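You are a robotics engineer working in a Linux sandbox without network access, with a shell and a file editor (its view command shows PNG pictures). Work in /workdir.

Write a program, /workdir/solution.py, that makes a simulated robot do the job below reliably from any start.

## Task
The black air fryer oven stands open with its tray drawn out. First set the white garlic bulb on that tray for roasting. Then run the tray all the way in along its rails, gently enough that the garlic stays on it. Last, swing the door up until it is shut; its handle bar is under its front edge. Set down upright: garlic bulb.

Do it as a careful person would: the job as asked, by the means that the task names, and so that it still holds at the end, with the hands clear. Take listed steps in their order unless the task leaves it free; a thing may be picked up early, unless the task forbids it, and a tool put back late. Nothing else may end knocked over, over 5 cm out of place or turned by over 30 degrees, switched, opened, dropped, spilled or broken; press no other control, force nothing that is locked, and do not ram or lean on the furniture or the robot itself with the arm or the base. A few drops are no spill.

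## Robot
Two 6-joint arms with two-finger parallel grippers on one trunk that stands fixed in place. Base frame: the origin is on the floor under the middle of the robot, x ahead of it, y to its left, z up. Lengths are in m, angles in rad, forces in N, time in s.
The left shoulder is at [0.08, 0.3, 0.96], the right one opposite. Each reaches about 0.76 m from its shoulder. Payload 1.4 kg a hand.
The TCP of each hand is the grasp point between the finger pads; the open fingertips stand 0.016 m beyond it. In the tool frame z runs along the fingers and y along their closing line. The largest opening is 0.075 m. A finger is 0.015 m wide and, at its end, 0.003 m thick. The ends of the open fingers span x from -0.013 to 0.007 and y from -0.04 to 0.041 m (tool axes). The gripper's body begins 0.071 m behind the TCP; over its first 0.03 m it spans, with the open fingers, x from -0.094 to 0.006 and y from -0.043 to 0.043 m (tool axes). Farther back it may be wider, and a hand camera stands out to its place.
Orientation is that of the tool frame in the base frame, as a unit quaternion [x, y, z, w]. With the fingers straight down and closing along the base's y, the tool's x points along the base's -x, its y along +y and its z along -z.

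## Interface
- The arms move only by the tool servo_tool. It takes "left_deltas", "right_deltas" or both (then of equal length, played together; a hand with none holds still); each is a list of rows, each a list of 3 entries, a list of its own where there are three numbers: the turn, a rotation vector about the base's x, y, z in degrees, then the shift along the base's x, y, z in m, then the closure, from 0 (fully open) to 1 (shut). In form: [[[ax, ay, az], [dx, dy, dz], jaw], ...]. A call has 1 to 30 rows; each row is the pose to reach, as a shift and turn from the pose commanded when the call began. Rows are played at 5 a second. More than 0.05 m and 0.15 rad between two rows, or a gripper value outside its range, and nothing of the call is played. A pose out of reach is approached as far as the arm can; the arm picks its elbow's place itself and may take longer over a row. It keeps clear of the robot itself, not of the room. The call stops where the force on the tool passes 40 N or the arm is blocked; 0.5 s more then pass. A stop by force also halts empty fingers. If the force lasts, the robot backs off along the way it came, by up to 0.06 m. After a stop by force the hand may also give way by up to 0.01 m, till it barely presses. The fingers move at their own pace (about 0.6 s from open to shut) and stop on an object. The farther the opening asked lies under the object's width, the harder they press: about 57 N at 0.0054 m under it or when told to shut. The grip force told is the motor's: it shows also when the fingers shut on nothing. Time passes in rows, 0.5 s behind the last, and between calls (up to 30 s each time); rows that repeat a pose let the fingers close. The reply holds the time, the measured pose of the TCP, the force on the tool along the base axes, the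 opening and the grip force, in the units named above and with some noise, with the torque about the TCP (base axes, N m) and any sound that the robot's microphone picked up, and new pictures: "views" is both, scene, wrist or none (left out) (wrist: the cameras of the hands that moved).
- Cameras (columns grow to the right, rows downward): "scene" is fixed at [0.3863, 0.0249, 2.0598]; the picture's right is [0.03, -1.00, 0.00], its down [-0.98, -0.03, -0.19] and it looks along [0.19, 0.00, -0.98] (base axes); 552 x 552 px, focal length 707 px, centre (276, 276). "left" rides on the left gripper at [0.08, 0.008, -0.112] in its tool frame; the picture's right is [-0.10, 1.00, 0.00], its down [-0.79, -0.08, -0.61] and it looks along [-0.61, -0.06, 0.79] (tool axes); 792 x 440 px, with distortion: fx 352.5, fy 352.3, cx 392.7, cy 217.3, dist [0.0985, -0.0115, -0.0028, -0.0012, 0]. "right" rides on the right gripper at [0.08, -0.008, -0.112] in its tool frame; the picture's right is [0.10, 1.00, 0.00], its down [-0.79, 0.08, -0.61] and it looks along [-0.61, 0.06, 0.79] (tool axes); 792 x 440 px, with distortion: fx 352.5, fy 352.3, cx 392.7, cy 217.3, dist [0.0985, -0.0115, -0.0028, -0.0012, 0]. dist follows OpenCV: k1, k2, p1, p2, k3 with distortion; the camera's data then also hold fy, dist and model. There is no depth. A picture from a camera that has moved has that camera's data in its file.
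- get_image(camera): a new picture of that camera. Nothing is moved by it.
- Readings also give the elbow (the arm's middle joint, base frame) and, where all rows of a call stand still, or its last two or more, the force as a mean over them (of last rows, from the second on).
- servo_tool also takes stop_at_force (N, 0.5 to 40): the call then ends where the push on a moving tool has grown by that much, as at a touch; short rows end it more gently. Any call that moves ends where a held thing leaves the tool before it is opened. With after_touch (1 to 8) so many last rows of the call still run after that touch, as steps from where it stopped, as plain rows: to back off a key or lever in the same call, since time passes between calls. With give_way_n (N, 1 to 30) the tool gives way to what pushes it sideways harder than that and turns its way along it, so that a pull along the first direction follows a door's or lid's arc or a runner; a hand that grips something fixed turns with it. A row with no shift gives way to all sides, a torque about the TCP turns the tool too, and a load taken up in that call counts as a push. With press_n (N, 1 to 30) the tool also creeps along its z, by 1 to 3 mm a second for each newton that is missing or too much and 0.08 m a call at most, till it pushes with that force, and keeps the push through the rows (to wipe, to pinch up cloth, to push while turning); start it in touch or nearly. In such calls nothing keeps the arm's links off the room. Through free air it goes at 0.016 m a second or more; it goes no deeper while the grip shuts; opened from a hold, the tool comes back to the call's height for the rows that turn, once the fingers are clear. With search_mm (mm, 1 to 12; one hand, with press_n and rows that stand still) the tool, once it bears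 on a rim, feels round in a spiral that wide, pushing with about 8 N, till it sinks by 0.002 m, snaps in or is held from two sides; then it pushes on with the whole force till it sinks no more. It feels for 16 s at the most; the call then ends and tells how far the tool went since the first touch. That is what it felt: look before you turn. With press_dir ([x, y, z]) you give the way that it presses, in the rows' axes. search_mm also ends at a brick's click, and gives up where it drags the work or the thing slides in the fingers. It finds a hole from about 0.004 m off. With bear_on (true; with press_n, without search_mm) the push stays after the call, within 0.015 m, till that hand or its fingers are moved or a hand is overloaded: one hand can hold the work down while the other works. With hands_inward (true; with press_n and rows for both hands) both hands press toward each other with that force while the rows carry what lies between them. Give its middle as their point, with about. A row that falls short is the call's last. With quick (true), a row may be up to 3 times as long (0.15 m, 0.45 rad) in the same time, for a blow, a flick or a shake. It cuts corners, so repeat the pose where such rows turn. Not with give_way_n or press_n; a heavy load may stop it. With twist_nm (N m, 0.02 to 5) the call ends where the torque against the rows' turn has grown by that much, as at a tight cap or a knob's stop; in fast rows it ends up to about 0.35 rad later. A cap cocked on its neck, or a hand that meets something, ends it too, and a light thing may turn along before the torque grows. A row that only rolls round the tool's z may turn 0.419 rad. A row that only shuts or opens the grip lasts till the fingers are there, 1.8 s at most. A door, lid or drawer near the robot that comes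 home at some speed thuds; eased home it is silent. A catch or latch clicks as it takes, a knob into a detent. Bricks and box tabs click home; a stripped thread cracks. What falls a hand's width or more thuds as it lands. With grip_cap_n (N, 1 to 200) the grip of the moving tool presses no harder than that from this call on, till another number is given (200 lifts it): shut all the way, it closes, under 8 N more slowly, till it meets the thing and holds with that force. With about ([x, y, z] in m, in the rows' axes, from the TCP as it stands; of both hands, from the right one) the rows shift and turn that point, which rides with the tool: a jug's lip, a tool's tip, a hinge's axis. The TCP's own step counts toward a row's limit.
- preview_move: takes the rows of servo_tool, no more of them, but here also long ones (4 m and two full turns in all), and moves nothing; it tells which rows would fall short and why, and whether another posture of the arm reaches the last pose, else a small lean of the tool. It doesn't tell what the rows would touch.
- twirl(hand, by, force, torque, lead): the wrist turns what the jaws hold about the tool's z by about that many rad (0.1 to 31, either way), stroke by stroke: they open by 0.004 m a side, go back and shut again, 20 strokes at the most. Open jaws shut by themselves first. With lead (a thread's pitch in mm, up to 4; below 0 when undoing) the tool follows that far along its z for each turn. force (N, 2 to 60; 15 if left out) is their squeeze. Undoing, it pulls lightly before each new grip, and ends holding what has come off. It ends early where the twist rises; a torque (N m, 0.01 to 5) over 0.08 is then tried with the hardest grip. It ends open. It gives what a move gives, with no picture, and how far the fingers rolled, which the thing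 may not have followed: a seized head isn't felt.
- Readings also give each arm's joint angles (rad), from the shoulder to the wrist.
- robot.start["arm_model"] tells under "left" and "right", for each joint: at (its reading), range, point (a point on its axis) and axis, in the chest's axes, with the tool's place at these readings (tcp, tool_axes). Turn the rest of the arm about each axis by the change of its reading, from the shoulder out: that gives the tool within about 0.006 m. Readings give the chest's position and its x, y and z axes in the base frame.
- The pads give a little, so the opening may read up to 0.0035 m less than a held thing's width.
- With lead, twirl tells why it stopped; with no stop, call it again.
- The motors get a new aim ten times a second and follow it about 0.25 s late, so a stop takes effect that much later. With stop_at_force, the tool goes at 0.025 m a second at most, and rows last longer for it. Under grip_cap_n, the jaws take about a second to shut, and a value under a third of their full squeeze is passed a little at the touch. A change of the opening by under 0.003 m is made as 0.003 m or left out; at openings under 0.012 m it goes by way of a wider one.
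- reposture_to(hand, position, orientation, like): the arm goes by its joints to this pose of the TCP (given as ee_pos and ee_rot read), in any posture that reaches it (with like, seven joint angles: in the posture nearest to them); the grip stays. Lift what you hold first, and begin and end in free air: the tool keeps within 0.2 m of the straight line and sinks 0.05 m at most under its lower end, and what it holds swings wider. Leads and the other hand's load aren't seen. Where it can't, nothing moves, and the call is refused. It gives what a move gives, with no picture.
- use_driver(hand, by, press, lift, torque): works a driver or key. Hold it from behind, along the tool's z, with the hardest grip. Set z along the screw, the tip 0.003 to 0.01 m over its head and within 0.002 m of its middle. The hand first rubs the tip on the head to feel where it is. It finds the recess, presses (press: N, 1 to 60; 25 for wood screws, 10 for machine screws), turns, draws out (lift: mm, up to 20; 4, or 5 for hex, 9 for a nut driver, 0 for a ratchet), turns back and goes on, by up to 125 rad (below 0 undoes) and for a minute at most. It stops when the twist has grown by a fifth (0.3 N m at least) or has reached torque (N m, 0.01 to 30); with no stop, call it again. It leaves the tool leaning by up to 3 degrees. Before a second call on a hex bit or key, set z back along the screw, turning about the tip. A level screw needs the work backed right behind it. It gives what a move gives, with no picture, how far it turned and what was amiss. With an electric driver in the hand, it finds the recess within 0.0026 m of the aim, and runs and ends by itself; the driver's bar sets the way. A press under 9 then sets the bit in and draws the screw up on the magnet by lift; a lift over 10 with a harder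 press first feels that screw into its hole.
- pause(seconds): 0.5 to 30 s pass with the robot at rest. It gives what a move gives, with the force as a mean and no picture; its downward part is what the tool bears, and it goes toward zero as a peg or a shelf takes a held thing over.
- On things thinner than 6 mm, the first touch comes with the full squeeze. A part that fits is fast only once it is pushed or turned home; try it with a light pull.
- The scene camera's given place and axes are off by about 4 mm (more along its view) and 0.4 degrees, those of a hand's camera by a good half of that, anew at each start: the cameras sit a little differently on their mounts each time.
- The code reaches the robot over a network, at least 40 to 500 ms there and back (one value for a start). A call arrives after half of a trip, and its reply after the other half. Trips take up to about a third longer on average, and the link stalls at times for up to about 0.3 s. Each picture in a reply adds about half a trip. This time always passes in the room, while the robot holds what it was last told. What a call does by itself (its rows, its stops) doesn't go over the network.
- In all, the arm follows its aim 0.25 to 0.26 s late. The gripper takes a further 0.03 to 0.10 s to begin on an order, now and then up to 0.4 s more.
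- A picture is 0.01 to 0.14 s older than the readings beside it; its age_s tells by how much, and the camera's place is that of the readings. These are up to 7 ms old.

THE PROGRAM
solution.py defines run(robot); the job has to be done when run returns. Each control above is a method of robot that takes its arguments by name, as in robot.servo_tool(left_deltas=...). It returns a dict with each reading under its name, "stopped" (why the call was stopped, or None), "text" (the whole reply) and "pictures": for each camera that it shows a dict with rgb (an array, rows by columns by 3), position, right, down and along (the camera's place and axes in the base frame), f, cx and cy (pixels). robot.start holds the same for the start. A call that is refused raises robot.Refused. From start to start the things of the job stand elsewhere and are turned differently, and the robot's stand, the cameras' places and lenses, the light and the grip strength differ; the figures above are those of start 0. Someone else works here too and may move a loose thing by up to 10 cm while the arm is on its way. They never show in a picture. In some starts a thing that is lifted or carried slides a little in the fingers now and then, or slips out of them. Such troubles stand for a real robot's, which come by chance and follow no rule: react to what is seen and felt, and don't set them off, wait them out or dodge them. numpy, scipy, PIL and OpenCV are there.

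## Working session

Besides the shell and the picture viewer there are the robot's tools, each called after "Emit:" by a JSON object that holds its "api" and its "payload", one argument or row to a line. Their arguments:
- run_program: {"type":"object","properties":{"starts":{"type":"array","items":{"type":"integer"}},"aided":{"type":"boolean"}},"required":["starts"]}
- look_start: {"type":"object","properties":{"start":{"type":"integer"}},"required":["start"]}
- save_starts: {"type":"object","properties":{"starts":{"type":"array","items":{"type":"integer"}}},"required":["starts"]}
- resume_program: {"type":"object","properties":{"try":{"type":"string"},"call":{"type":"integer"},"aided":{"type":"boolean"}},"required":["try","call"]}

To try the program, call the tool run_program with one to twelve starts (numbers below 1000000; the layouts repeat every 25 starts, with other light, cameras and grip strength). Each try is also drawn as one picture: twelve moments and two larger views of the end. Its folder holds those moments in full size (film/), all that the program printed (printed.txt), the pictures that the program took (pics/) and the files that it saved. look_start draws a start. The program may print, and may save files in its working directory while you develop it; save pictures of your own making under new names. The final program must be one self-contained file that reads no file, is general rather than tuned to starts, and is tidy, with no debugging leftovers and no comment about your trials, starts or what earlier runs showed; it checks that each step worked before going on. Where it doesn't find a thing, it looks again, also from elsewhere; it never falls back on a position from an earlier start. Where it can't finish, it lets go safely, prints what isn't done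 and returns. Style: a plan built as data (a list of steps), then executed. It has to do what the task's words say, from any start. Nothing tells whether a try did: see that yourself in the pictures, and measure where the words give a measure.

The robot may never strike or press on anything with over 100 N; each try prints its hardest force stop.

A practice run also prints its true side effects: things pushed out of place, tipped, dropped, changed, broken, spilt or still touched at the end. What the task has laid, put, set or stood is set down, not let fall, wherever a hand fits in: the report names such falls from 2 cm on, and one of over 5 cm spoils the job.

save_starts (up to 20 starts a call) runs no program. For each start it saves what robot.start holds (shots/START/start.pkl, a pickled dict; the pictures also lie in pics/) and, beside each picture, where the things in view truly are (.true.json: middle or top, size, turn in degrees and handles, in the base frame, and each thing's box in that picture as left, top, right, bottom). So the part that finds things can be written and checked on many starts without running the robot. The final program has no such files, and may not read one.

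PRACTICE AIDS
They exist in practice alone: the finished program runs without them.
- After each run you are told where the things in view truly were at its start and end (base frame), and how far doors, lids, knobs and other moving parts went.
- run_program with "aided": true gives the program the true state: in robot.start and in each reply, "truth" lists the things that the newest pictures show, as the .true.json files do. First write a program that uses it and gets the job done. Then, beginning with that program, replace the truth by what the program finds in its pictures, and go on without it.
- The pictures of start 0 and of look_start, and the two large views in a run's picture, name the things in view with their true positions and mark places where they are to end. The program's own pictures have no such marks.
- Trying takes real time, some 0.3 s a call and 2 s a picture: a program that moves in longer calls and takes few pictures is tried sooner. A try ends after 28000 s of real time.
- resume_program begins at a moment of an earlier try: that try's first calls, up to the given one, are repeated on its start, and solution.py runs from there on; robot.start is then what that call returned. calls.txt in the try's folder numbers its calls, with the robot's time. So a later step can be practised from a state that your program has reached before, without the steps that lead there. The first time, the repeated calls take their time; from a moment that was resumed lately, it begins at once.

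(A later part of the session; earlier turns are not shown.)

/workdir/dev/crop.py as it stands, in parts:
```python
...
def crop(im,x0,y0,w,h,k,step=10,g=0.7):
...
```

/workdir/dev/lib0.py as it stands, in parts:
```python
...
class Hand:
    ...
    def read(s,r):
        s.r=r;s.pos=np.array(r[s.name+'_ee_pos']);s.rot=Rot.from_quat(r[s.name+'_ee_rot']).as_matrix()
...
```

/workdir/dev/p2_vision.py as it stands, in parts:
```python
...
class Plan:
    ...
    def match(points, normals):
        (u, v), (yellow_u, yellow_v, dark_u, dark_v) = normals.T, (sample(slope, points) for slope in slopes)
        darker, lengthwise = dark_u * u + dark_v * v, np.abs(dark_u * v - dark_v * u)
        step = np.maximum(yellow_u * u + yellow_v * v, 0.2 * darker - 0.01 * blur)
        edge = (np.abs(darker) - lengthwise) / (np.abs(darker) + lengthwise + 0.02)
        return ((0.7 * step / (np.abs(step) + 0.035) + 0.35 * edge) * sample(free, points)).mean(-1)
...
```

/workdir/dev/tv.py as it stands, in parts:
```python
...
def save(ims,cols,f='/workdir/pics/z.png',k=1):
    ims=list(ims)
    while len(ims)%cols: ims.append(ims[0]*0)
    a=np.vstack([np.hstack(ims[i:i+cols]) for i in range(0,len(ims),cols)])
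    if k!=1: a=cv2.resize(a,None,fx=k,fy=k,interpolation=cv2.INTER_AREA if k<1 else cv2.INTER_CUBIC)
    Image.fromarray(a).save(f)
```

```bash
cd /workdir/runs; ls | tail -20; ls 040*; ls 040*/pics | head -60; cat 040*/printed.txt | cut -c1-260 | head -80
```

```text
034_start61
034_start70
035_start57
035_start58
036_start58
037_start57
038_start82
038_start83
038_start84
038_start85
038_start86
038_start87
038_start88
038_start89
038_start90
038_start91
038_start92
038_start93
039_start93
040_start93
calls.txt
film
film.png
lie_024.pkl
lie_035.pkl
lie_067.pkl
lie_089.pkl
lie_123.pkl
lie_134.pkl
lie_142.pkl
lie_150.pkl
lie_158.pkl
lie_166.pkl
lie_174.pkl
lie_182.pkl
lie_190.pkl
lie_198.pkl
lie_206.pkl
lie_214.pkl
lie_222.pkl
lie_230.pkl
lie_238.pkl
lie_246.pkl
lie_254.pkl
lie_262.pkl
lie_270.pkl
log.pkl
notes.txt
ov_002_survey.jpg
ov_005_pick.jpg
ov_009_pick.jpg
ov_018_survey.jpg
ov_024_lie0.jpg
ov_024_lie1.jpg
ov_024_lie2.jpg
ov_027_pick.jpg
ov_029_survey.jpg
ov_035_lie0.jpg
ov_035_lie1.jpg
ov_035_lie2.jpg
ov_038_pick.jpg
ov_041_pick.jpg
ov_044_pick.jpg
ov_048_pick.jpg
ov_053_pick.jpg
ov_060_survey.jpg
ov_067_lie0.jpg
ov_067_lie1.jpg
ov_067_lie2.jpg
ov_070_pick.jpg
ov_073_pick.jpg
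ov_076_pick.jpg
ov_080_pick.jpg
ov_082_survey.jpg
ov_089_lie0.jpg
ov_089_lie1.jpg
ov_089_lie2.jpg
ov_092_pick.jpg
ov_095_pick.jpg
ov_098_pick.jpg
ov_101_pick.jpg
ov_106_pick.jpg
ov_117_survey.jpg
ov_123_lie0.jpg
ov_123_lie1.jpg
ov_123_lie2.jpg
ov_126_pick.jpg
ov_128_survey.jpg
ov_134_lie0.jpg
ov_134_lie1.jpg
ov_134_lie2.jpg
ov_136_survey.jpg
ov_142_lie0.jpg
ov_142_lie1.jpg
ov_142_lie2.jpg
ov_144_survey.jpg
ov_150_lie0.jpg
ov_150_lie1.jpg
ov_150_lie2.jpg
ov_152_survey.jpg
ov_158_lie0.jpg
ov_158_lie1.jpg
ov_158_lie2.jpg
ov_160_survey.jpg
ov_166_lie0.jpg
ov_166_lie1.jpg
ov_166_lie2.jpg
ov_168_survey.jpg
ov_174_lie0.jpg
ov_174_lie1.jpg
ov_174_lie2.jpg
ov_176_survey.jpg
ov_182_lie0.jpg
ov_182_lie1.jpg
ov_182_lie2.jpg
ov_184_survey.jpg
ov_190_lie0.jpg
ov_190_lie1.jpg
ov_190_lie2.jpg
ov_192_survey.jpg
ov_198_lie0.jpg
ov_198_lie1.jpg
ov_198_lie2.jpg
ov_200_survey.jpg
ov_206_lie0.jpg
ov_206_lie1.jpg
ov_206_lie2.jpg
ov_208_survey.jpg
ov_214_lie0.jpg
ov_214_lie1.jpg
ov_214_lie2.jpg
ov_216_survey.jpg
ov_222_lie0.jpg
ov_222_lie1.jpg
ov_222_lie2.jpg
ov_224_survey.jpg
ov_230_lie0.jpg
ov_230_lie1.jpg
ov_230_lie2.jpg
ov_232_survey.jpg
ov_238_lie0.jpg
ov_238_lie1.jpg
ov_238_lie2.jpg
ov_240_survey.jpg
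ov_246_lie0.jpg
ov_246_lie1.jpg
ov_246_lie2.jpg
ov_248_survey.jpg
ov_254_lie0.jpg
ov_254_lie1.jpg
ov_254_lie2.jpg
ov_256_survey.jpg
ov_262_lie0.jpg
ov_262_lie1.jpg
ov_262_lie2.jpg
ov_264_survey.jpg
ov_270_lie0.jpg
ov_270_lie1.jpg
ov_270_lie2.jpg
pics
printed.txt
solution.py
015_right.json
015_right.png
016_left.json
016_left.png
017_right.json
017_right.png
019_scene.json
019_scene.png
021_right.json
021_right.png
023_right.json
023_right.png
026_right.json
026_right.png
028_right.json
028_right.png
039_scene.json
039_scene.png
041_right.json
041_right.png
042_right.json
042_right.png
045_right.json
045_right.png
046_right.json
046_right.png
050_right.json
050_right.png
051_right.json
051_right.png
054_scene.json
054_scene.png
056_right.json
056_right.png
057_right.json
057_right.png
060_right.json
060_right.png
061_right.json
061_right.png
065_right.json
065_right.png
066_right.json
066_right.png
069_right.json
069_right.png
070_right.json
070_right.png
072_right.json
072_right.png
074_right.json
074_right.png
078_right.json
078_right.png
079_right.json
079_right.png
083_right.json
083_right.png
084_right.json
084_right.png
Trying to set the garlic upright on the tray: the fingers missed the garlic.
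Trying to set the garlic upright on the tray: the garlic is out of reach.
Trying to set the garlic upright on the tray: the fingers missed the garlic.
Trying to set the garlic upright on the tray: no way to take the garlic was found.
Trying to set the garlic upright on the tray: the fingers missed the garlic.
Trying to set the garlic upright on the tray: the garlic is out of reach.
Trying to set the garlic upright on the tray: the garlic is out of reach.
Trying to set the garlic upright on the tray: the garlic is out of reach.
Trying to set the garlic upright on the tray: the garlic is out of reach.
Trying to set the garlic upright on the tray: the garlic is out of reach.
Trying to set the garlic upright on the tray: the garlic is out of reach.
Trying to set the garlic upright on the tray: the garlic is out of reach.
Trying to set the garlic upright on the tray: the garlic is out of reach.
Trying to set the garlic upright on the tray: the garlic is out of reach.
Trying to set the garlic upright on the tray: the garlic is out of reach.
Trying to set the garlic upright on the tray: the garlic is out of reach.
Trying to set the garlic upright on the tray: the garlic is out of reach.
Trying to set the garlic upright on the tray: the garlic is out of reach.
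Trying to set the garlic upright on the tray: the garlic is out of reach.
Trying to set the garlic upright on the tray: the garlic is out of reach.
Trying to set the garlic upright on the tray: the garlic is out of reach.
Trying to set the garlic upright on the tray: the garlic is out of reach.
Trying to set the garlic upright on the tray: the garlic is out of reach.
Trying to set the garlic upright on the tray: the garlic is out of reach.
Not done: set the garlic upright on the tray; run the tray all the way in; swing the door shut
```

```bash
cd /workdir/runs; cat 040*/calls.txt | cut -c1-220 | head -70; cat ../dev/dbg.py; cat ../dev/build.py
```

```text
1 3.2 s servo_tool
2 6.2 s servo_tool
3 6.9 s servo_tool
4 12.4 s servo_tool
5 13.1 s servo_tool
6 13.9 s servo_tool
7 18.1 s servo_tool
8 18.9 s servo_tool
9 22.9 s servo_tool
10 23.7 s servo_tool
11 23.8 s get_image
12 23.8 s get_image
13 27.2 s servo_tool
14 28.0 s servo_tool
15 32.8 s servo_tool
16 33.6 s servo_tool
17 34.4 s servo_tool
18 37.1 s servo_tool
19 37.9 s servo_tool
20 38.6 s servo_tool
21 39.4 s servo_tool
22 41.0 s servo_tool
23 41.7 s servo_tool
24 47.8 s servo_tool
25 49.2 s servo_tool
26 50.6 s servo_tool
27 52.4 s servo_tool
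28 54.5 s servo_tool
29 58.2 s servo_tool
30 58.9 s servo_tool
31 63.1 s servo_tool
32 63.9 s servo_tool
33 64.7 s servo_tool
34 68.5 s servo_tool
35 69.2 s servo_tool
36 70.0 s servo_tool
37 80.1 s servo_tool
38 80.9 s servo_tool
39 81.7 s servo_tool
40 86.1 s servo_tool
41 86.9 s servo_tool
42 91.1 s servo_tool
43 91.8 s servo_tool
44 92.6 s servo_tool
45 96.4 s servo_tool
46 97.2 s servo_tool
47 98.0 s servo_tool
48 108.5 s servo_tool
49 109.2 s servo_tool
50 110.0 s servo_tool
51 114.5 s servo_tool
52 115.3 s servo_tool
53 116.1 s servo_tool
54 120.5 s servo_tool
55 121.3 s servo_tool
56 122.1 s servo_tool
57 126.2 s pause
58 129.6 s servo_tool
59 130.3 s servo_tool
60 131.1 s servo_tool
61 133.5 s servo_tool
62 134.4 s servo_tool
63 135.4 s servo_tool
64 136.2 s servo_tool
65 137.0 s servo_tool
66 142.7 s servo_tool
67 144.0 s servo_tool
68 145.0 s servo_tool
69 145.9 s servo_tool
70 148.1 s servo_tool

# ---- development only
import pickle as _pickle
np.set_printoptions(precision=4, suppress=True, linewidth=200)
_LOG = []
_TXT = open("notes.txt", "w")
def note(*a):
    print(f"[{len(_LOG)-1}]", *[(x.round(4) if isinstance(x, np.ndarray) else round(float(x), 3) if isinstance(x, float) else x) for x in a], file=_TXT, flush=True)
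def mm(v):
    return (np.asarray(v) * 1000).round(1)
def ypr(R):
    return Rotation.from_matrix(R @ np.array([-Z, Y, X])).as_euler("ZYX", degrees=True).round(1)
def overlay(view, name, edges=(), bulb=None):
    im = (255 * (view.rgb / 255) ** .8).astype("uint8").copy()
    for a, b, _ in edges:
        cv2.polylines(im, [(view.project(np.linspace(a, b, 8)) * 16).astype(np.int32)], False, (0, 255, 0), 1, cv2.LINE_AA, 4)
    if bulb is not None:
        for q in garlic_outline(view, bulb.waist, bulb.axis)[0]:
            cv2.circle(im, tuple((q * 16).astype(int).tolist()), 12, (0, 255, 0), -1, cv2.LINE_AA, 4)
    if im.shape[1] > 600:
        im = im[::-1, ::-1]
    cv2.imwrite(f"ov_{len(_LOG)-1:03d}_{name}.jpg", im[..., ::-1])
def keep(views, waist):
    _pickle.dump(([dict(v.__dict__, rgb=v.rgb.astype("uint8"), grey=None, free=v.free > .5) for v in views], waist), open(f"lie_{len(_LOG)-1:03d}.pkl", "wb"))
class Spy:
    def __init__(self, robot):
        self._r = robot; self.Refused = robot.Refused; self.start = robot.start; _LOG.append(("start", {}, robot.start)); self.truth = robot.start.get("truth")
    def __getattr__(self, name):
        def call(**kw):
            r = getattr(self._r, name)(**kw)
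            if "heard" in r["text"]: print("  HEARD", [l for l in r["text"].split("\n") if "heard" in l], file=_TXT)
            _LOG.append((name, kw, r))
            if r.get("truth"): self.truth = r["truth"]
            for h in ("left", "right"):
                if h + "_deltas" in kw:
                    extra = [l for l in r["text"].split("\n") if not l.startswith(("left", "right", "chest", "time", "truth", "stop"))]
                    rows = kw[h + "_deltas"]
                    print(f"    c{len(_LOG)-1} {h[0]} t{r['time']} n{len(rows)} d{mm(rows[-1][1])} j{rows[-1][2]:.2f} -> {mm(r[h+'_ee_pos'])} F{r[h+'_wrist_force']} w{r[h+'_gripper_width']} g{r[h+'_grip_force']} {(r['stopped'] or '')[:90]} {str(extra)[:300] if extra else ''}", file=_TXT, flush=True)
            return r
        return call
def true_of(robot, name):
    if name == "garlic":
        return [(t["centre"], t["tilt"]) for t in robot.truth or () if t["name"] == "garlic bulb"]
    return [t["now"] for t in robot.truth or () if t["name"] == "air fryer oven " + name and "now" in t]
_run = run
def run(robot):
    try:
        spy = Spy(robot)
        if robot.start["time"] > 0:
            note("resumed", list(robot.start), list(robot.start["pictures"]))
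            spy.start = dict(robot.start, pictures={n: robot.get_image(camera=n)["pictures"][n] for n in ("left", "right")})
        _run(spy)
    finally:
        _pickle.dump(_LOG, open("log.pkl", "wb"))
import sys,re
# build.py [final] parts...
args=sys.argv[1:];final=args[:1]==['final'];args=args[final:]
parts=args or ['p1_base.py','p2_vision.py','p3_hand.py','p4_plan.py','p5_steps.py']
s=''.join(open('/workdir/dev/'+p).read().rstrip()+'\n\n\n' for p in parts).rstrip()+'\n'
if final: s=''.join(l for l in s.splitlines(True) if not l.rstrip().endswith('#dbg'))
else: s+=open('/workdir/dev/dbg.py').read()
open('/workdir/solution.py','w').write(s);compile(s,'s','exec');print(len(s.splitlines()),'lines')
```

```bash
cd /workdir/runs/040_start93; head -130 notes.txt | cut -c1-230
```

```text
[0] resumed ['stopped', 'text', 'time', 'left_ee_pos', 'left_ee_rot', 'left_wrist_force', 'left_mean force', 'left_moment', 'left_gripper_width', 'left_grip_force', 'left_joint angles', 'left_elbow', 'right_ee_pos', 'right_ee_rot'
    c1 r t27.2 n13 d[-337.8  -61.3   29.2] j0.00 -> [ 332.4 -278.3 1027.7] F[1.9, 1.5, 2.2] w0.075 g0.0  
    c2 r t28.0 n1 d[0. 0. 0.] j0.00 -> [ 332.4 -278.4 1027.7] F[2.6, 1.0, 1.9] w0.075 g0.1  
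[2] survey (array([775.2, 158.5, 914. ]), np.float64(-1.0)) [ 806.6 -272.7  935. ] 0.665 [([0.804, -0.261, 0.943], 0)]
[2] carry right 0.003 -0.035 [-5.9 17.  36. ] [ 26.8 -19.4  19.1] [ -11.  -433.3   21. ] [-5.9 17.  36. ] 0.0
[2] lag right [-2.4 -0.7  2.3]
    c3 r t32.8 n15 d[383.8  16.   -4.6] j0.00 -> [ 712. -259. 1026.] F[-2.9, -0.2, -0.2] w0.075 g0.0  
    c4 r t33.6 n1 d[0. 0. 0.] j0.00 -> [ 712.  -259.4 1026.1] F[-5.6, 0.5, -1.5] w0.075 g0.2  
    c5 r t34.4 n1 d[0. 0. 0.] j0.00 -> [ 712.  -259.4 1026.1] F[-5.7, -0.3, -0.9] w0.075 g0.0  
[5] agree 0.009768646
[5] rough [17.8  8.3 -1.7] 0.523
[5] level right doubt 2.833 miss [-1.3 -0.1 -0.8]
[5] pick right miss [21.7  3.7 -3. ] 0.529 [-0.5 25.2 36.4] [([0.804, -0.261, 0.943], 0)]
[5] state [ 0.3 -0.4  0.9 -0.6  1.4 -0.7 -0.1  0.  -0.1] [-13.1  -4.6   0.4]
[5] carry! right -0.002 -0.054 [-5.9 15.  36. ] [ 27.  -19.6  18. ] [  -5.7 -407.9   21. ] [-5.9 15.  36. ] 0.0
    c6 r t37.1 n7 d[ 55.4  -2.4 -26.7] j0.00 -> [ 765.8 -266.7  996.2] F[-16.2, -1.3, -1.2] w0.075 g0.0  
    c7 r t37.9 n1 d[ 8.2  4.4 -0.2] j0.00 -> [ 776.4 -262.2  998.7] F[-16.5, -1.5, -0.7] w0.075 g0.0  
    c8 r t38.6 n1 d[0. 0. 0.] j0.00 -> [ 776.4 -262.2  999.6] F[-5.9, -0.1, 0.4] w0.075 g0.0  
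    c9 r t39.4 n1 d[0. 0. 0.] j0.00 -> [ 776.4 -262.1  999.6] F[-5.3, -0.7, -0.9] w0.075 g0.0  
[9] agree 0.009375861
[9] pick right miss [-16.1   7.7   2.1] 0.455 [-5.8 14.8 36.6] [([0.804, -0.261, 0.943], 0)]
[9] state [ 0.2 -0.4  1.1 -0.7  1.2 -0.7 -0.1  0.  -0.1] [-2.6 -8.6  0.4]
    c10 r t41.0 n3 d[ 20.3   0.6 -21.4] j0.00 -> [ 796.4 -261.2  979.6] F[-7.8, -1.0, -0.1] w0.075 g0.1  
    c11 r t41.7 n1 d[ 4.7 -0.2 -6.6] j0.00 -> [ 801.8 -261.2  973.6] F[-13.9, -1.4, -1.7] w0.075 g0.1  
[11] grasp [ 27.5 -20.6  17.2]
    c12 r t47.8 n1 d[0. 0. 0.] j1.00 -> [ 804.1 -261.9  975.3] F[6.7, -1.0, 2.3] w0.0 g20.3  
[12] gripped [29.9 -0.  14.7] 0.0
    c13 r t49.2 n1 d[0. 0. 0.] j0.67 -> [ 804.5 -262.4  976.7] F[7.6, 0.1, 0.9] w0.025 g0.1  
    c14 r t50.6 n1 d[0. 0. 0.] j0.33 -> [ 804.4 -262.7  976.8] F[-5.6, -0.3, -1.0] w0.0499 g0.1  
    c15 r t52.4 n1 d[0. 0. 0.] j0.00 -> [ 804.7 -263.7  976.7] F[-0.8, -0.2, -0.5] w0.075 g0.1  
    c16 r t54.5 n8 d[-57.    2.4  43. ] j0.00 -> [ 746.4 -259.7  997.5] F[7.9, -0.1, -0.8] w0.075 g0.0  
[16] TROUBLE the fingers missed the garlic
    c17 r t58.2 n15 d[-415.4  -20.8   16.5] j0.00 -> [ 334.2 -279.  1026.3] F[2.8, 1.1, 0.5] w0.075 g0.1  
    c18 r t58.9 n1 d[0. 0. 0.] j0.00 -> [ 334.2 -278.5 1026.2] F[2.2, 0.2, 1.2] w0.075 g0.1  
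[18] survey (array([775.2, 158.5, 914. ]), np.float64(-1.0)) [ 823.7 -233.4  935. ] 0.713 [([0.821, -0.222, 0.943], 0)]
[18] lag right [-4.2 -0.6  3.8]
    c19 r t63.1 n16 d[346.4  74.3 -35. ] j0.00 -> [ 676.6 -205.6  993.8] F[-14.3, -3.4, -3.5] w0.075 g0.0  
    c20 r t63.9 n1 d[0. 0. 0.] j0.00 -> [ 676.6 -205.3  994.1] F[-8.0, -3.1, -2.4] w0.075 g0.0  
    c21 r t64.7 n1 d[0. 0. 0.] j0.00 -> [ 676.6 -205.3  994.1] F[-7.9, -2.2, -3.3] w0.075 g0.1  
[21] agree 0.010108785
[21] rough [ 8.6 11.6  0.4] 0.61
[21] level right doubt 2.684 miss [-1.3  0.1 -0.1]
[21] lag right [-0.2  0.5  0.9]
    c22 r t68.5 n14 d[  0.1 -61.8   1.1] j0.00 -> [ 676.2 -263.4  981.7] F[0.9, 0.7, -0.4] w0.075 g0.0  
    c23 r t69.2 n1 d[0. 0. 0.] j0.00 -> [ 676.2 -263.5  981.8] F[2.8, 1.1, 0.5] w0.075 g0.0  
    c24 r t70.0 n1 d[0. 0. 0.] j0.00 -> [ 676.2 -263.5  981.9] F[3.5, 0.2, -0.2] w0.075 g0.2  
[24] agree 0.010046946
[24] rough [1.9 8.1 1.2] 0.567
[24] level right doubt 2.0 miss [ 0.1 -0.  -0.2]
[24] lies [(0, 0, 0.645), (124, -20, 0.548), (124, -30, 0.54)]
[24] inspect right [-11, 13] 0.0 0.0 0.567 [([0.821, -0.222, 0.943], 0)]
[24] carry right -0.005 -0.064 [-3. 14. 36.] [ 27.2 -19.7  17.4] [   9.7 -370.7   21. ] [-3. 14. 36.] 0.0
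[24] lag right [ 0.3 -3.1 14.2]
    c25 r t80.1 n14 d[52.7 38.3 29.8] j0.00 -> [ 727.2 -230.9 1025.1] F[-7.1, -0.4, -1.6] w0.075 g0.1  
    c26 r t80.9 n1 d[0. 0. 0.] j0.00 -> [ 727.2 -230.8 1025.2] F[-6.7, -0.9, -1.1] w0.075 g0.1  
    c27 r t81.7 n1 d[0. 0. 0.] j0.00 -> [ 727.2 -230.7 1025.2] F[-6.1, -0.8, -0.4] w0.075 g0.0  
[27] agree 0.00891205
[27] rough [27.3  9.2 -3.2] 0.46
[27] level right doubt 2.0 miss [-0.3 -0.2 -0.4]
[27] pick right miss [24.8  8.3 -2.4] 0.462 [ 3.2 22.6 37.3] [([0.821, -0.222, 0.943], 0)]
[27] state [ 0.1 -0.4  0.8 -0.4  0.9 -0.9 -0.1 -0.1 -0.5] [-15.2  -8.2  -0. ]
[27] TROUBLE the garlic is out of reach
    c28 r t86.1 n14 d[-382.7  -39.9    6.8] j0.00 -> [ 349.5 -268.1 1029.2] F[2.6, -0.7, 1.7] w0.075 g0.0  
    c29 r t86.9 n1 d[0. 0. 0.] j0.00 -> [ 349.5 -268.  1029.1] F[2.0, -1.8, 1.6] w0.075 g0.0  
[29] survey (array([775.2, 158.5, 914. ]), np.float64(-1.0)) [ 823.8 -233.3  935. ] 0.711 [([0.821, -0.222, 0.943], 0)]
[29] lag right [-3.1 -0.2  3.6]
    c30 r t91.1 n16 d[335.6  71.8 -37.5] j0.00 -> [ 681.1 -197.2  994.9] F[-14.1, -3.7, -4.6] w0.075 g0.1  
    c31 r t91.8 n1 d[0. 0. 0.] j0.00 -> [ 681.3 -197.3  995.3] F[-9.3, -2.6, -1.9] w0.075 g0.0  
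    c32 r t92.6 n1 d[0. 0. 0.] j0.00 -> [ 681.3 -197.3  995.3] F[-8.7, -2.4, -1.5] w0.075 g0.0  
[32] agree 0.009477692
[32] rough [-10.   -1.9   1.1] 0.585
[32] level right doubt 2.0 miss [0.  0.2 0.9]
[32] lag right [ 0.7  1.  -0.1]
    c33 r t96.4 n14 d[ 11.3 -60.3   0.6] j0.00 -> [ 692.5 -253.5  981.5] F[-3.4, 0.2, -0.7] w0.075 g0.1  
    c34 r t97.2 n1 d[0. 0. 0.] j0.00 -> [ 692.5 -253.7  981.8] F[3.0, 0.3, -0.7] w0.075 g0.1  
    c35 r t98.0 n1 d[0. 0. 0.] j0.00 -> [ 692.6 -253.7  981.8] F[2.1, 1.0, -0.5] w0.075 g0.1  
[35] agree 0.009614849
[35] rough [-12.4  -0.4   1.7] 0.566
[35] level right doubt 2.0 miss [ 0.1  0.1 -0.4]
[35] lies [(0, 0, 0.633), (124, -20, 0.521), (124, -30, 0.512)]
[35] inspect right [-11, 13] 0.0 0.0 0.568 [([0.821, -0.222, 0.943], 0)]
[35] carry right -0.012 -0.092 [-3. 12. 36.] [ 27.4 -19.9  16.2] [   5.7 -396.1   21. ] [-3. 12. 36.] 0.0
[35] lag right [ 0.7 -3.  14. ]
    c36 r t108.5 n14 d[52.5 38.4 29.1] j0.00 -> [ 743.9 -221.1 1029. ] F[-0.7, -1.1, 1.6] w0.075 g0.0  
    c37 r t109.2 n1 d[0. 0. 0.] j0.00 -> [ 743.9 -221.1 1028.9] F[-1.0, -1.9, 1.2] w0.075 g0.0  
    c38 r t110.0 n1 d[0. 0. 0.] j0.00 -> [ 743.9 -221.  1028.8] F[-0.8, -0.5, 0.9] w0.075 g0.0  
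[38] agree 0.010331644
[38] rough [-0.6 -0.5 -1.8] 0.405
[38] level right doubt 2.0 miss [-0.2 -0.1 -0.5]
[38] pick right miss [-0.8 -1.2 -1.5] 0.405 [ 3.1 20.1 37.1] [([0.821, -0.222, 0.943], 0)]
[38] state [ 0.1 -0.4  0.9 -0.5  0.9 -1.1  0.1 -0.  -0.5] [-14.   -7.1   1.3]
[38] carry right -0.011 -0.088 [ 13.  12. -36.] [27.4 19.9 16.2] [   5.7 -396.1   21. ] [ 13.  12. -36.] 0.0
[38] lag right [ 1.9  2.7 -3.9]
    c39 r t114.5 n15 d[  1.4 -27.1  -2.5] j0.00 -> [ 748.  -246.5 1010.3] F[-0.2, -0.8, -1.1] w0.075 g0.1  
    c40 r t115.3 n1 d[0. 0. 0.] j0.00 -> [ 748.  -246.5 1010.5] F[2.9, -1.0, 0.1] w0.075 g0.0  
    c41 r t116.1 n1 d[0. 0. 0.] j0.00 -> [ 748.  -246.4 1010.5] F[2.7, -0.6, -0.3] w0.075 g0.0  
[41] agree 0.008964291
[41] rough [-13.5   4.1   2.8] 0.531
[41] level right doubt 2.0 miss [ 0.2  0.2 -0.2]
[41] pick right miss [-13.5   4.1   2.6] 0.527 [  5.6  21.  -37.6] [([0.821, -0.222, 0.943], 0)]
[41] state [ 0.1 -0.3  0.8 -0.5  0.9 -1.2  0.2  0.1 -0.7] [ -4.7 -12.1   0.5]
[41] carry right -0.007 -0.073 [-3. 13. 36.] [ 27.3 -19.8  16.8] [   6.1 -383.1   21. ] [-3. 13. 36.] 0.0
[41] lag right [-0.8  1.1 11.9]
    c42 r t120.5 n14 d[-12.   31.3   3.3] j0.00 -> [ 735.3 -210.5 1008.7] F[12.4, 1.3, 1.6] w0.075 g0.2  
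    c43 r t121.3 n1 d[0. 0. 0.] j0.00 -> [ 735.5 -210.6 1009.6] F[6.2, 1.3, -0.8] w0.075 g0.1  
    c44 r t122.1 n1 d[0. 0. 0.] j0.00 -> [ 735.5 -210.6 1009.6] F[7.1, 0.9, -0.1] w0.075 g0.1  
[44] agree 0.008338761
[44] rough [ 9.  -9.9  0.9] 0.532
[44] level right doubt 2.0 miss [-0.2 -0.   0.5]
[44] pick right miss [ 5.6 -8.5  0.7] 0.534 [ 4.  22.8 37.3] [([0.821, -0.222, 0.943], 0)]
[44] state [ 0.1 -0.3  0.8 -0.5  0.8 -1.2  0.1  0.1 -0.3] [-3.3 -6.3 -1.8]
[44] carry right -0.007 -0.073 [-3. 14. 36.] [ 27.2 -19.7  17.4] [   6.1 -383.1   21. ] [-3. 14. 36.] 0.0
[44] lag right [-0.3 -3.4 16.1]
[45] SETTLE [-0.3 -3.1 15.9]
    c46 r t129.6 n14 d[-1.6 -8.8 18.6] j0.00 -> [ 734.7 -219.7 1022.3] F[0.3, -0.3, -1.7] w0.075 g0.0  
    c47 r t130.3 n1 d[0. 0. 0.] j0.00 -> [ 734.7 -219.7 1022.5] F[0.1, 0.4, -2.7] w0.075 g0.2  
    c48 r t131.1 n1 d[0. 0. 0.] j0.00 -> [ 734.7 -219.8 1022.7] F[0.0, 0.2, -2.0] w0.075 g0.0  
[48] agree 0.010187403
[48] rough [ 5.  -1.8 -2.1] 0.552
[48] level right doubt 2.0 miss [-0.1  0.  -0.1]
[48] pick right miss [ 4.9 -2.  -2.1] 0.552 [ 3.3 22.7 37.8] [([0.821, -0.222, 0.943], 0)]
[48] state [ 0.1 -0.3  0.8 -0.5  0.8 -1.2  0.1  0.1 -0.4] [-4.4 -5.2 -1.1]
[48] carry! right -0.007 -0.073 [-3. 13. 36.] [ 27.3 -19.8  16.8] [   6.1 -383.1   21. ] [-3. 13. 36.] 0.0
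    c49 r t133.5 n5 d[ 40.8  -3.  -21. ] j0.00 -> [ 772. -227. 1019.] F[-4.2, -0.5, 0.1] w0.075 g0.1  
    c50 r t134.4 n2 d[  7.    2.6 -14.5] j0.00 -> [ 780.6 -225.4 1009.7] F[-14.9, -1.9, -1.4] w0.075 g0.0  
    c51 r t135.4 n2 d[  1.3   2.2 -11.5] j0.00 -> [ 781.6 -222.9 1005.9] F[0.8, -0.8, 2.8] w0.075 g0.1  
    c52 r t136.2 n1 d[0. 0. 0.] j0.00 -> [ 781.6 -222.8 1005.7] F[0.6, -0.4, 1.9] w0.075 g0.1  
    c53 r t137.0 n1 d[0. 0. 0.] j0.00 -> [ 781.6 -222.7 1005.6] F[0.8, -0.4, 2.3] w0.075 g0.0  
[53] agree 0.010434026
[53] pick right miss [10.8 -0.3  0.4] 0.396 [-3.  11.9 36.1] [([0.821, -0.222, 0.943], 0)]
```

View /workdir/runs/040_start93/ov_009_pick.jpg

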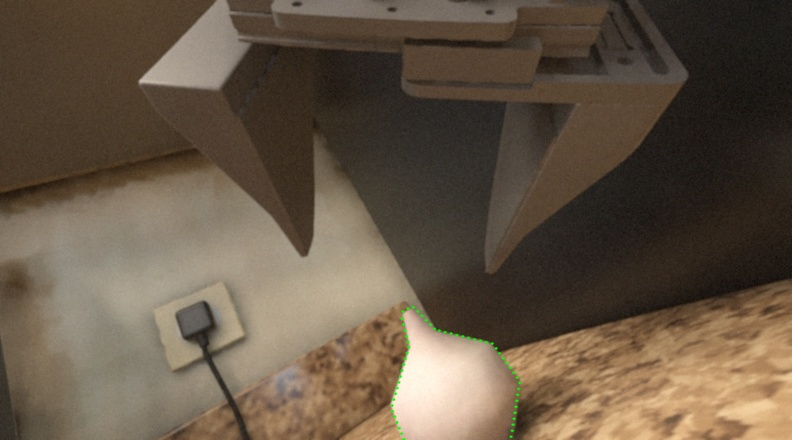

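```bash
cd /workdir/dev; cat lay.py; cat mv.py; ls ../shots | head -80 | tr '\n' ' '; python3 mv.py 2>&1 | tail -70
```

```text
import json,glob
for s in range(25):
    t=json.load(open(glob.glob(f'/workdir/shots/{s}/pics/*scene*.true.json')[0]))['things']
    g=[x for x in t if x['name']=='garlic bulb'][0]; d=[x for x in t if x['name'].endswith('door')][0]
    o=[(x['name'][:12],x['centre'][:2]) for x in t if 'centre' in x and x['centre'][1]<d['pivot'][1]-0.1 and x['centre'][2]>0.9 and x is not g]
    print(s,d['pivot'][:2],g['centre'][:2],g['yaw'],'rel',[round(g['centre'][i]-d['pivot'][i],3) for i in (0,1)],o)
A,B=0.65,0.4
def outline_matcher(view, blur):
    hidden = ndimage.binary_dilation(ndimage.uniform_filter(redness(view.rgb), 3) > 0.8, iterations=4)
    slopes = [gradient(image, blur) for image in (yellowness(view.rgb), -np.log(view.rgb[..., 2] + 10))]

    def match(points, normals):
        (yellower, _), (darker, lengthwise) = ((du * normals[:, 0] + dv * normals[:, 1], du * normals[:, 1] - dv * normals[:, 0])
                                                for du, dv in ([sample(slope, points) for slope in pair] for pair in slopes))
        step = np.maximum(yellower, 0.2 * darker - 0.01 * blur)
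        edge = (np.abs(darker) - np.abs(lengthwise)) / (np.abs(darker) + np.abs(lengthwise) + 0.02)
        return ((A * step / (np.abs(step) + 0.035) + B * edge) * (1 - sample(hidden.view(np.uint8), points))).mean(-1)
    return match
0 1 10 11 12 13 14 15 16 17 18 19 2 20 21 22 23 24 25 26 27 28 29 3 30 31 32 33 34 35 36 37 38 39 4 5 6 7 8 9 
```

```bash
cd /workdir/dev; python3 lay.py | cut -c1-120; cat > t34.py <<'E'
import glob,re,json,numpy as np
# displacement of the garlic by the co-worker, from the aided debug notes
out=[]
for f in sorted(glob.glob('/workdir/runs/*/notes.txt')):
    t=open(f).read()
    if 'resumed' in t[:40]: continue
    seq=[]
    for l in t.split('\n'):
        if re.match(r'\[\d+\] (gripped|grasp)',l): break
        m=re.match(r'\[\d+\] survey .*?\) \[ *([-\d.]+) +([-\d.]+) +([-\d.]+) *\]',l)
        if m: seq.append([float(m[1]),float(m[2])])
    if len(seq)>=1:
        seq=np.array(seq); d=seq[-1]-seq[0]
        out.append((f.split('/')[3],seq[0],d,np.hypot(*d)))
for o in out:
    if o[3]>8: print(o[0],o[1],o[2].round(),round(o[3]),round(np.degrees(np.arctan2(o[2][1],o[2][0]))))
print(len(out),sum(o[3]>8 for o in out))
E
python3 t34.py
```

```text
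0 [0.773, 0.17] [0.638, -0.131] 160.0 rel [-0.135, -0.301] [('hulled straw', [0.625, -0.208])]
1 [0.773, 0.17] [0.649, -0.245] 6.0 rel [-0.124, -0.415] [('hulled straw', [0.552, -0.28])]
2 [0.773, 0.12] [0.594, -0.178] 79.0 rel [-0.179, -0.298] [('hulled straw', [0.74, -0.33])]
3 [0.773, 0.12] [0.654, -0.121] -79.0 rel [-0.119, -0.241] [('hulled straw', [0.728, -0.33])]
4 [0.773, 0.17] [0.578, -0.167] 118.0 rel [-0.195, -0.337] [('hulled straw', [0.708, -0.28])]
5 [0.773, 0.17] [0.69, -0.201] 157.0 rel [-0.083, -0.371] [('hulled straw', [0.625, -0.319])]
6 [0.773, 0.12] [0.703, -0.177] 38.0 rel [-0.07, -0.297] [('hulled straw', [0.742, -0.33])]
7 [0.773, 0.12] [0.62, -0.114] -53.0 rel [-0.153, -0.234] [('hulled straw', [0.66, -0.33])]
8 [0.773, 0.17] [0.654, -0.155] 156.0 rel [-0.119, -0.325] [('hulled straw', [0.512, -0.28])]
9 [0.773, 0.12] [0.551, -0.259] 28.0 rel [-0.222, -0.379] [('hulled straw', [0.663, -0.33])]
10 [0.773, 0.17] [0.649, -0.124] -17.0 rel [-0.124, -0.294] [('hulled straw', [0.718, -0.28])]
11 [0.723, 0.12] [0.62, -0.141] -139.0 rel [-0.103, -0.261] [('hulled straw', [0.511, -0.33])]
12 [0.773, 0.17] [0.659, -0.124] 3.0 rel [-0.114, -0.294] [('hulled straw', [0.567, -0.28])]
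13 [0.723, 0.02] [0.528, -0.202] 167.0 rel [-0.195, -0.222] [('hulled straw', [0.496, -0.43])]
14 [0.773, 0.17] [0.59, -0.261] 4.0 rel [-0.183, -0.431] [('hulled straw', [0.512, -0.28])]
15 [0.773, 0.17] [0.565, -0.219] -179.0 rel [-0.208, -0.389] [('hulled straw', [0.625, -0.331])]
16 [0.723, 0.12] [0.631, -0.217] -24.0 rel [-0.092, -0.337] [('hulled straw', [0.487, -0.33])]
17 [0.773, 0.12] [0.626, -0.231] 22.0 rel [-0.147, -0.351] [('hulled straw', [0.737, -0.33])]
18 [0.773, 0.17] [0.705, -0.26] -83.0 rel [-0.068, -0.43] [('hulled straw', [0.625, -0.349])]
19 [0.773, 0.17] [0.745, -0.131] -63.0 rel [-0.028, -0.301] [('hulled straw', [0.625, -0.198])]
20 [0.773, 0.17] [0.535, -0.118] -112.0 rel [-0.238, -0.288] [('hulled straw', [0.674, -0.28])]
21 [0.773, 0.07] [0.564, -0.195] -170.0 rel [-0.209, -0.265] [('hulled straw', [0.625, -0.44])]
22 [0.773, 0.17] [0.707, -0.277] -102.0 rel [-0.066, -0.447] [('hulled straw', [0.625, -0.315])]
23 [0.773, 0.17] [0.715, -0.194] -52.0 rel [-0.058, -0.364] [('hulled straw', [0.703, -0.28])]
24 [0.773, 0.12] [0.652, -0.199] 157.0 rel [-0.121, -0.319] [('hulled straw', [0.575, -0.33])]
017_start28 [ 656.1 -124.5] [-96.  -3.] 96 -178
017_start38 [ 528.9 -206.7] [-12. -85.] 86 -98
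017_start41 [ 624.5 -226.1] [-37. -41.] 55 -132
017_start44 [ 738.  -143.5] [ 57. -31.] 65 -29
019_start44 [ 738.  -143.5] [-52.  78.] 93 124
021_start13 [ 523.6 -190.5] [ 1. 10.] 10 83
022_start13 [ 525.8 -205.5] [ 73. -44.] 86 -31
022_start19 [ 732.9 -128.7] [-66.   1.] 66 179
022_start32 [ 621.9 -118.6] [ 35. -44.] 56 -51
022_start36 [ 617.8 -133.3] [-32. -94.] 99 -109
024_start27 [ 596.7 -179.2] [30. 87.] 92 71
031_start56 [ 707.8 -174. ] [-84.  30.] 89 160
031_start60 [ 647.1 -121.6] [-19.  54.] 57 110
031_start69 [ 742.4 -131. ] [  4. -90.] 90 -88
033_start76 [ 644.6 -240.4] [ 66. -19.] 68 -17
033_start81 [ 700.6 -177.1] [-57.  13.] 58 167
034_start70 [ 534.8 -113.5] [  0. -75.] 75 -90
80 17
```

```bash
cd /workdir/dev; cp p4_v5.py p4_plan.py; cp p5_v8.py p5_steps.py; python3 build.py final; md5sum ../solution.py final_v1.py; cd ../runs/038_start87; cat printed.txt; ls; ls pics | grep png | tr '\n' ' '; head -70 calls.txt | tr '\n' ';'
```

```text
1347 lines
941c2fc8e114b20b4b140a920bcd4ec0  ../solution.py
941c2fc8e114b20b4b140a920bcd4ec0  final_v1.py
Trying to set the garlic upright on the tray: the garlic is not where it was.
Trying to set the garlic upright on the tray: the fingers missed the garlic.
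Done.
calls.txt
film
film.png
pics
printed.txt
solution.py
000_left.png 000_right.png 000_scene.png 004_scene.png 007_right.png 008_right.png 011_scene.png 013_right.png 015_right.png 017_right.png 019_right.png 022_right.png 023_right.png 027_right.png 028_right.png 040_scene.png 042_right.png 044_right.png 046_right.png 048_right.png 051_right.png 052_right.png 056_right.png 057_right.png 081_scene.png 083_left.png 084_left.png 087_left.png 088_left.png 111_scene.png 113_left.png 114_left.png 117_left.png 118_left.png 121_left.png 122_left.png 126_left.png 127_left.png 147_left.png 148_left.png 151_left.png 152_left.png 179_left.png 180_left.png 1 3.4 s servo_tool;2 6.5 s servo_tool;3 7.4 s servo_tool;4 13.6 s servo_tool;5 14.4 s servo_tool;6 15.3 s servo_tool;7 19.7 s servo_tool;8 20.5 s servo_tool;9 24.7 s servo_tool;10 25.6 s servo_tool;11 26.5 s servo_tool;12 30.5 s servo_tool;13 31.3 s servo_tool;14 32.3 s servo_tool;15 45.5 s servo_tool;16 46.4 s servo_tool;17 47.3 s servo_tool;18 50.5 s servo_tool;19 51.6 s servo_tool;20 52.4 s servo_tool;21 53.4 s servo_tool;22 55.3 s servo_tool;23 56.1 s servo_tool;24 61.1 s servo_tool;25 62.2 s servo_tool;26 63.2 s servo_tool;27 64.3 s servo_tool;28 66.5 s servo_tool;29 70.0 s servo_tool;30 70.8 s servo_tool;31 75.0 s servo_tool;32 75.9 s servo_tool;33 76.8 s servo_tool;34 80.8 s servo_tool;35 81.6 s servo_tool;36 82.5 s servo_tool;37 95.0 s servo_tool;38 95.9 s servo_tool;39 96.8 s servo_tool;40 100.1 s servo_tool;41 101.2 s servo_tool;42 102.0 s servo_tool;43 102.9 s servo_tool;44 105.0 s servo_tool;45 106.0 s servo_tool;46 108.9 s servo_tool;47 114.2 s servo_tool;48 115.1 s servo_tool;49 116.1 s servo_tool;50 117.0 s servo_tool;51 117.8 s servo_tool;52 118.7 s servo_tool;53 119.5 s servo_tool;54 120.4 s servo_tool;55 121.2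 s servo_tool;56 122.1 s servo_tool;57 122.9 s servo_tool;58 123.8 s servo_tool;59 124.7 s servo_tool;60 125.7 s servo_tool;61 127.8 s servo_tool;62 131.2 s servo_tool;63 132.1 s servo_tool;64 137.0 s servo_tool;65 137.8 s servo_tool;66 138.8 s servo_tool;67 141.7 s servo_tool;68 142.5 s servo_tool;69 143.4 s servo_tool;70 145.3 s servo_tool;
```

```bash
cd /workdir/runs/038_start87; python3 - <<'E'
from PIL import Image
names=['004_scene','011_scene','040_scene']
ims=[Image.open(f'pics/{n}.png').crop((276,60,552,336)).resize((440,440)) for n in names]
w=[Image.open(f'pics/{n}.png').rotate(180).resize((660,367)) for n in ['023_right','028_right','052_right','057_right']]
M=Image.new('RGB',(1320,440+734))
for i,m in enumerate(ims): M.paste(m,(440*i,0))
for i,m in enumerate(w): M.paste(m,(660*(i%2),440+367*(i//2)))
M.save('/workdir/pics/s87.png')
E
ls film
```

```text
00_0s.png
01_14s.png
02_31s.png
03_56s.png
04_71s.png
05_100s.png
06_120s.png
07_150s.png
08_174s.png
09_210s.png
10_261s.png
11_297s.png
```

View /workdir/pics/s87.png

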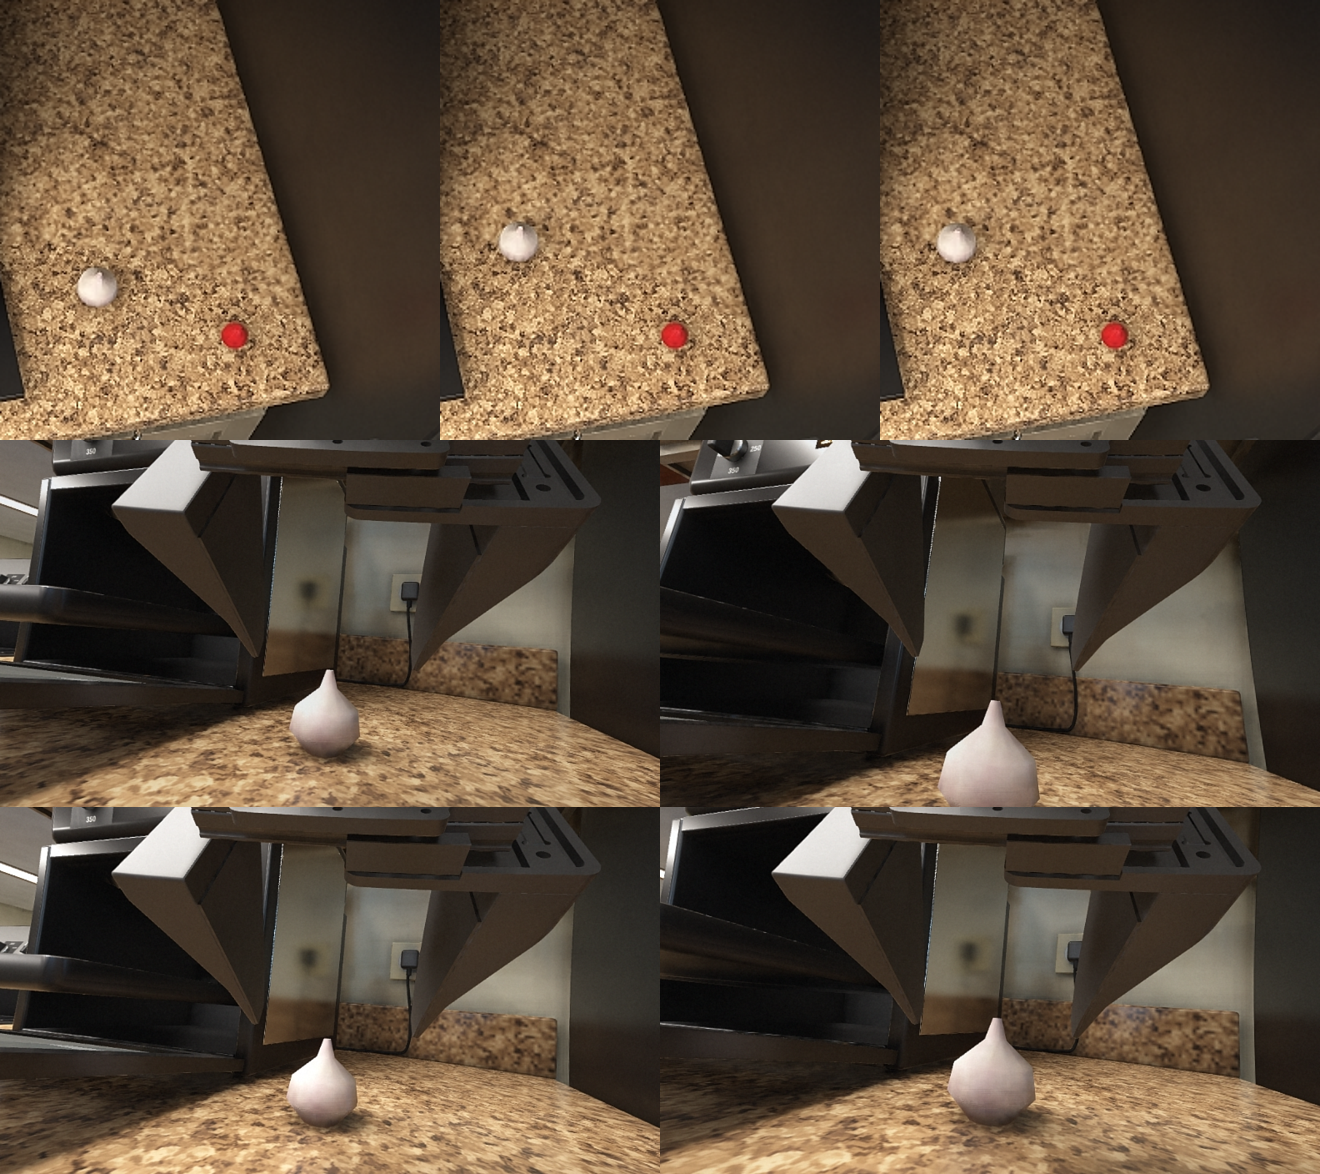

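```bash
cd /workdir; cat > solution.py <<'E'
def run(robot):
    print(robot.start["text"][:1500])
    print([t for t in robot.start.get("truth") or () if "garlic" in t["name"]])
    r = robot.get_image(camera="right")
    print([t for t in r.get("truth") or () if "garlic" in t["name"]])
    robot.get_image(camera="scene")
E
```

```text
(no output)
```

Emit:
{"api": "resume_program", "payload": {
  "try": "038_start87",
  "call": 24,
  "aided": true
}}

```text
start 87: the program ran to its end; ended at 62 s after 2 calls; force stops 0; side effects: garlic is still touched; picture: runs/041_start87/film.png
truly, at the start (base frame, m): garlic bulb middle [0.659, -0.124, 0.943], turned 3.0 degrees; air fryer oven tray top [0.745, 0.17, 0.993], turned -90.0 degrees; air fryer oven tray middle [0.745, 0.17, 0.993], slid to 0.17 (shut 0.0, open 0.17); air fryer oven door middle [0.642, 0.17, 0.948], turned to 81.8 degrees (shut 0.0, open 88.0); hulled strawberry middle [0.567, -0.28, 0.932], turned -180.0 degrees; fruit tartlet middle [0.53, 0.4, 0.933]; snack tray middle [0.585, 0.43, 0.925], turned -176.0 degrees; fruit tartlet middle [0.55, 0.5, 0.933]; fruit tartlet middle [0.6, 0.43, 0.933]; fruit tartlet middle [0.63, 0.351, 0.932]; fruit tartlet middle [0.63, 0.51, 0.933]; can drawer middle [0.744, -0.11, 0.746], slid to 0.0 (shut 0.0, open 0.432)
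truly, at the end (base frame, m): garlic bulb middle [0.724, -0.111, 0.943], turned -2.0 degrees; air fryer oven tray top [0.745, 0.17, 0.993], turned -90.0 degrees; air fryer oven tray middle [0.745, 0.17, 0.993], slid to 0.17 (shut 0.0, open 0.17); air fryer oven door middle [0.642, 0.17, 0.948], turned to 81.8 degrees (shut 0.0, open 88.0); can drawer middle [0.744, -0.11, 0.746], slid to 0.0 (shut 0.0, open 0.432); hulled strawberry middle [0.567, -0.28, 0.932], turned -180.0 degrees; fruit tartlet middle [0.53, 0.4, 0.933]; snack tray middle [0.585, 0.43, 0.925], turned -176.0 degrees; fruit tartlet middle [0.63, 0.351, 0.932]; fruit tartlet middle [0.6, 0.43, 0.933]; fruit tartlet middle [0.55, 0.5, 0.933]; fruit tartlet middle [0.63, 0.51, 0.933]; air fryer oven middle [0.925, 0.17, 1.109], turned -90.0 degrees; air fryer oven cord middle [1.131, -0.078, 0.962]
truly, parts that move: air fryer oven tray slides from 0 (shut) to 170 (open) mm: 170 at the start, 170 to 170 on the way, 170 at the end; air fryer oven door turns from 0 (shut) to 88 (open) degrees: 81.8 at the start, 81.8 to 81.8 on the way, 81.8 at the end; can drawer slides from 0 (shut) to 432 (open) mm: 0 at the start, 0 to 0 on the way, 0 at the end
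time: 61.1
left_ee_pos: [0.3297, 0.279, 1.0289]
left_ee_rot: [0.0, 0.926, 0.0, 0.379]
left_wrist_force: [1.6, 0.7, 0.8]
left_mean force: [0.88, 0.87, 0.61]
left_moment: [-0.01, 0.07, -0.07]
left_gripper_width: 0.075
left_grip_force: 0.0
left_joint angles: [0.112, -0.534, 0.0, 2.169, 0.733, 1.648, 0.08]
left_elbow: [-0.0539, 0.3131, 1.1871]
right_ee_pos: [0.724, -0.1115, 0.9738]
right_ee_rot: [-0.107, 0.836, 0.081, 0.531]
right_wrist_force: [4.7, 1.5, 1.6]
right_mean force: [-4.94, -1.37, -0.67]
right_moment: [-0.02, 0.05, 0.06]
right_gripper_width: 0.0161
right_grip_force: 0.1
right_joint angles: [0.274, 0.977, 0.0, 0.805, 0.227, 1.566, 0.021]
right_elbow: [0.29, -0.235, 1.1081]
right joints allow a turn about the tool's z of: [1.92, -2.094]
chest position: [-0.0, -0.0, 0.9602]
chest axes: [[1.0, 0.0, 0.0], [0.0, 1.0, 0.0], [0.0, 0.0, 1.0]]
[{'name': 'garlic bulb', 'centre': [0.724, -0.111, 0.943], 'size': [0.052, 0.045, 0.057], 'yaw': -2.0, 'tilt': 0, 'foot_top_z': [0.914, 0.971]}]
[{'name': 'garlic bulb', 'centre': [0.724, -0.111, 0.943], 'size': [0.052, 0.045, 0.057], 'yaw': -2.0, 'tilt': 0, 'foot_top_z': [0.914, 0.971]}]
```

```bash
cd /workdir; cp dev/final_v1.py solution.py; cat runs/041*/printed.txt; ls runs/041*/pics
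```

```text
time: 61.1
left_ee_pos: [0.3297, 0.279, 1.0289]
left_ee_rot: [0.0, 0.926, 0.0, 0.379]
left_wrist_force: [1.6, 0.7, 0.8]
left_mean force: [0.88, 0.87, 0.61]
left_moment: [-0.01, 0.07, -0.07]
left_gripper_width: 0.075
left_grip_force: 0.0
left_joint angles: [0.112, -0.534, 0.0, 2.169, 0.733, 1.648, 0.08]
left_elbow: [-0.0539, 0.3131, 1.1871]
right_ee_pos: [0.724, -0.1115, 0.9738]
right_ee_rot: [-0.107, 0.836, 0.081, 0.531]
right_wrist_force: [4.7, 1.5, 1.6]
right_mean force: [-4.94, -1.37, -0.67]
right_moment: [-0.02, 0.05, 0.06]
right_gripper_width: 0.0161
right_grip_force: 0.1
right_joint angles: [0.274, 0.977, 0.0, 0.805, 0.227, 1.566, 0.021]
right_elbow: [0.29, -0.235, 1.1081]
right joints allow a turn about the tool's z of: [1.92, -2.094]
chest position: [-0.0, -0.0, 0.9602]
chest axes: [[1.0, 0.0, 0.0], [0.0, 1.0, 0.0], [0.0, 0.0, 1.0]]
[{'name': 'garlic bulb', 'centre': [0.724, -0.111, 0.943], 'size': [0.052, 0.045, 0.057], 'yaw': -2.0, 'tilt': 0, 'foot_top_z': [0.914, 0.971]}]
[{'name': 'garlic bulb', 'centre': [0.724, -0.111, 0.943], 'size': [0.052, 0.045, 0.057], 'yaw': -2.0, 'tilt': 0, 'foot_top_z': [0.914, 0.971]}]
035_right.json
035_right.png
036_scene.json
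036_scene.png
```

```bash
cd /workdir; cat > solution.py <<'E'
def run(robot):
    def show(tag, r):
        print(tag, r["time"], r["right_ee_pos"], r["right_gripper_width"], r["right_grip_force"], r["stopped"],
              [(t["centre"], t["tilt"]) for t in r.get("truth") or () if "garlic" in t["name"]])
    show("start", robot.start)
    for i in range(4):
        show("still", robot.servo_tool(right_deltas=[[[0, 0, 0], [0, 0, 0], 1.0]], grip_cap_n=6, views="wrist"))
    show("drag", robot.servo_tool(right_deltas=[[[0, 0, 0], [-0.005 * k, -0.003 * k, 0], 1.0] for k in range(1, 9)], views="wrist"))
E
```

```text
(no output)
```

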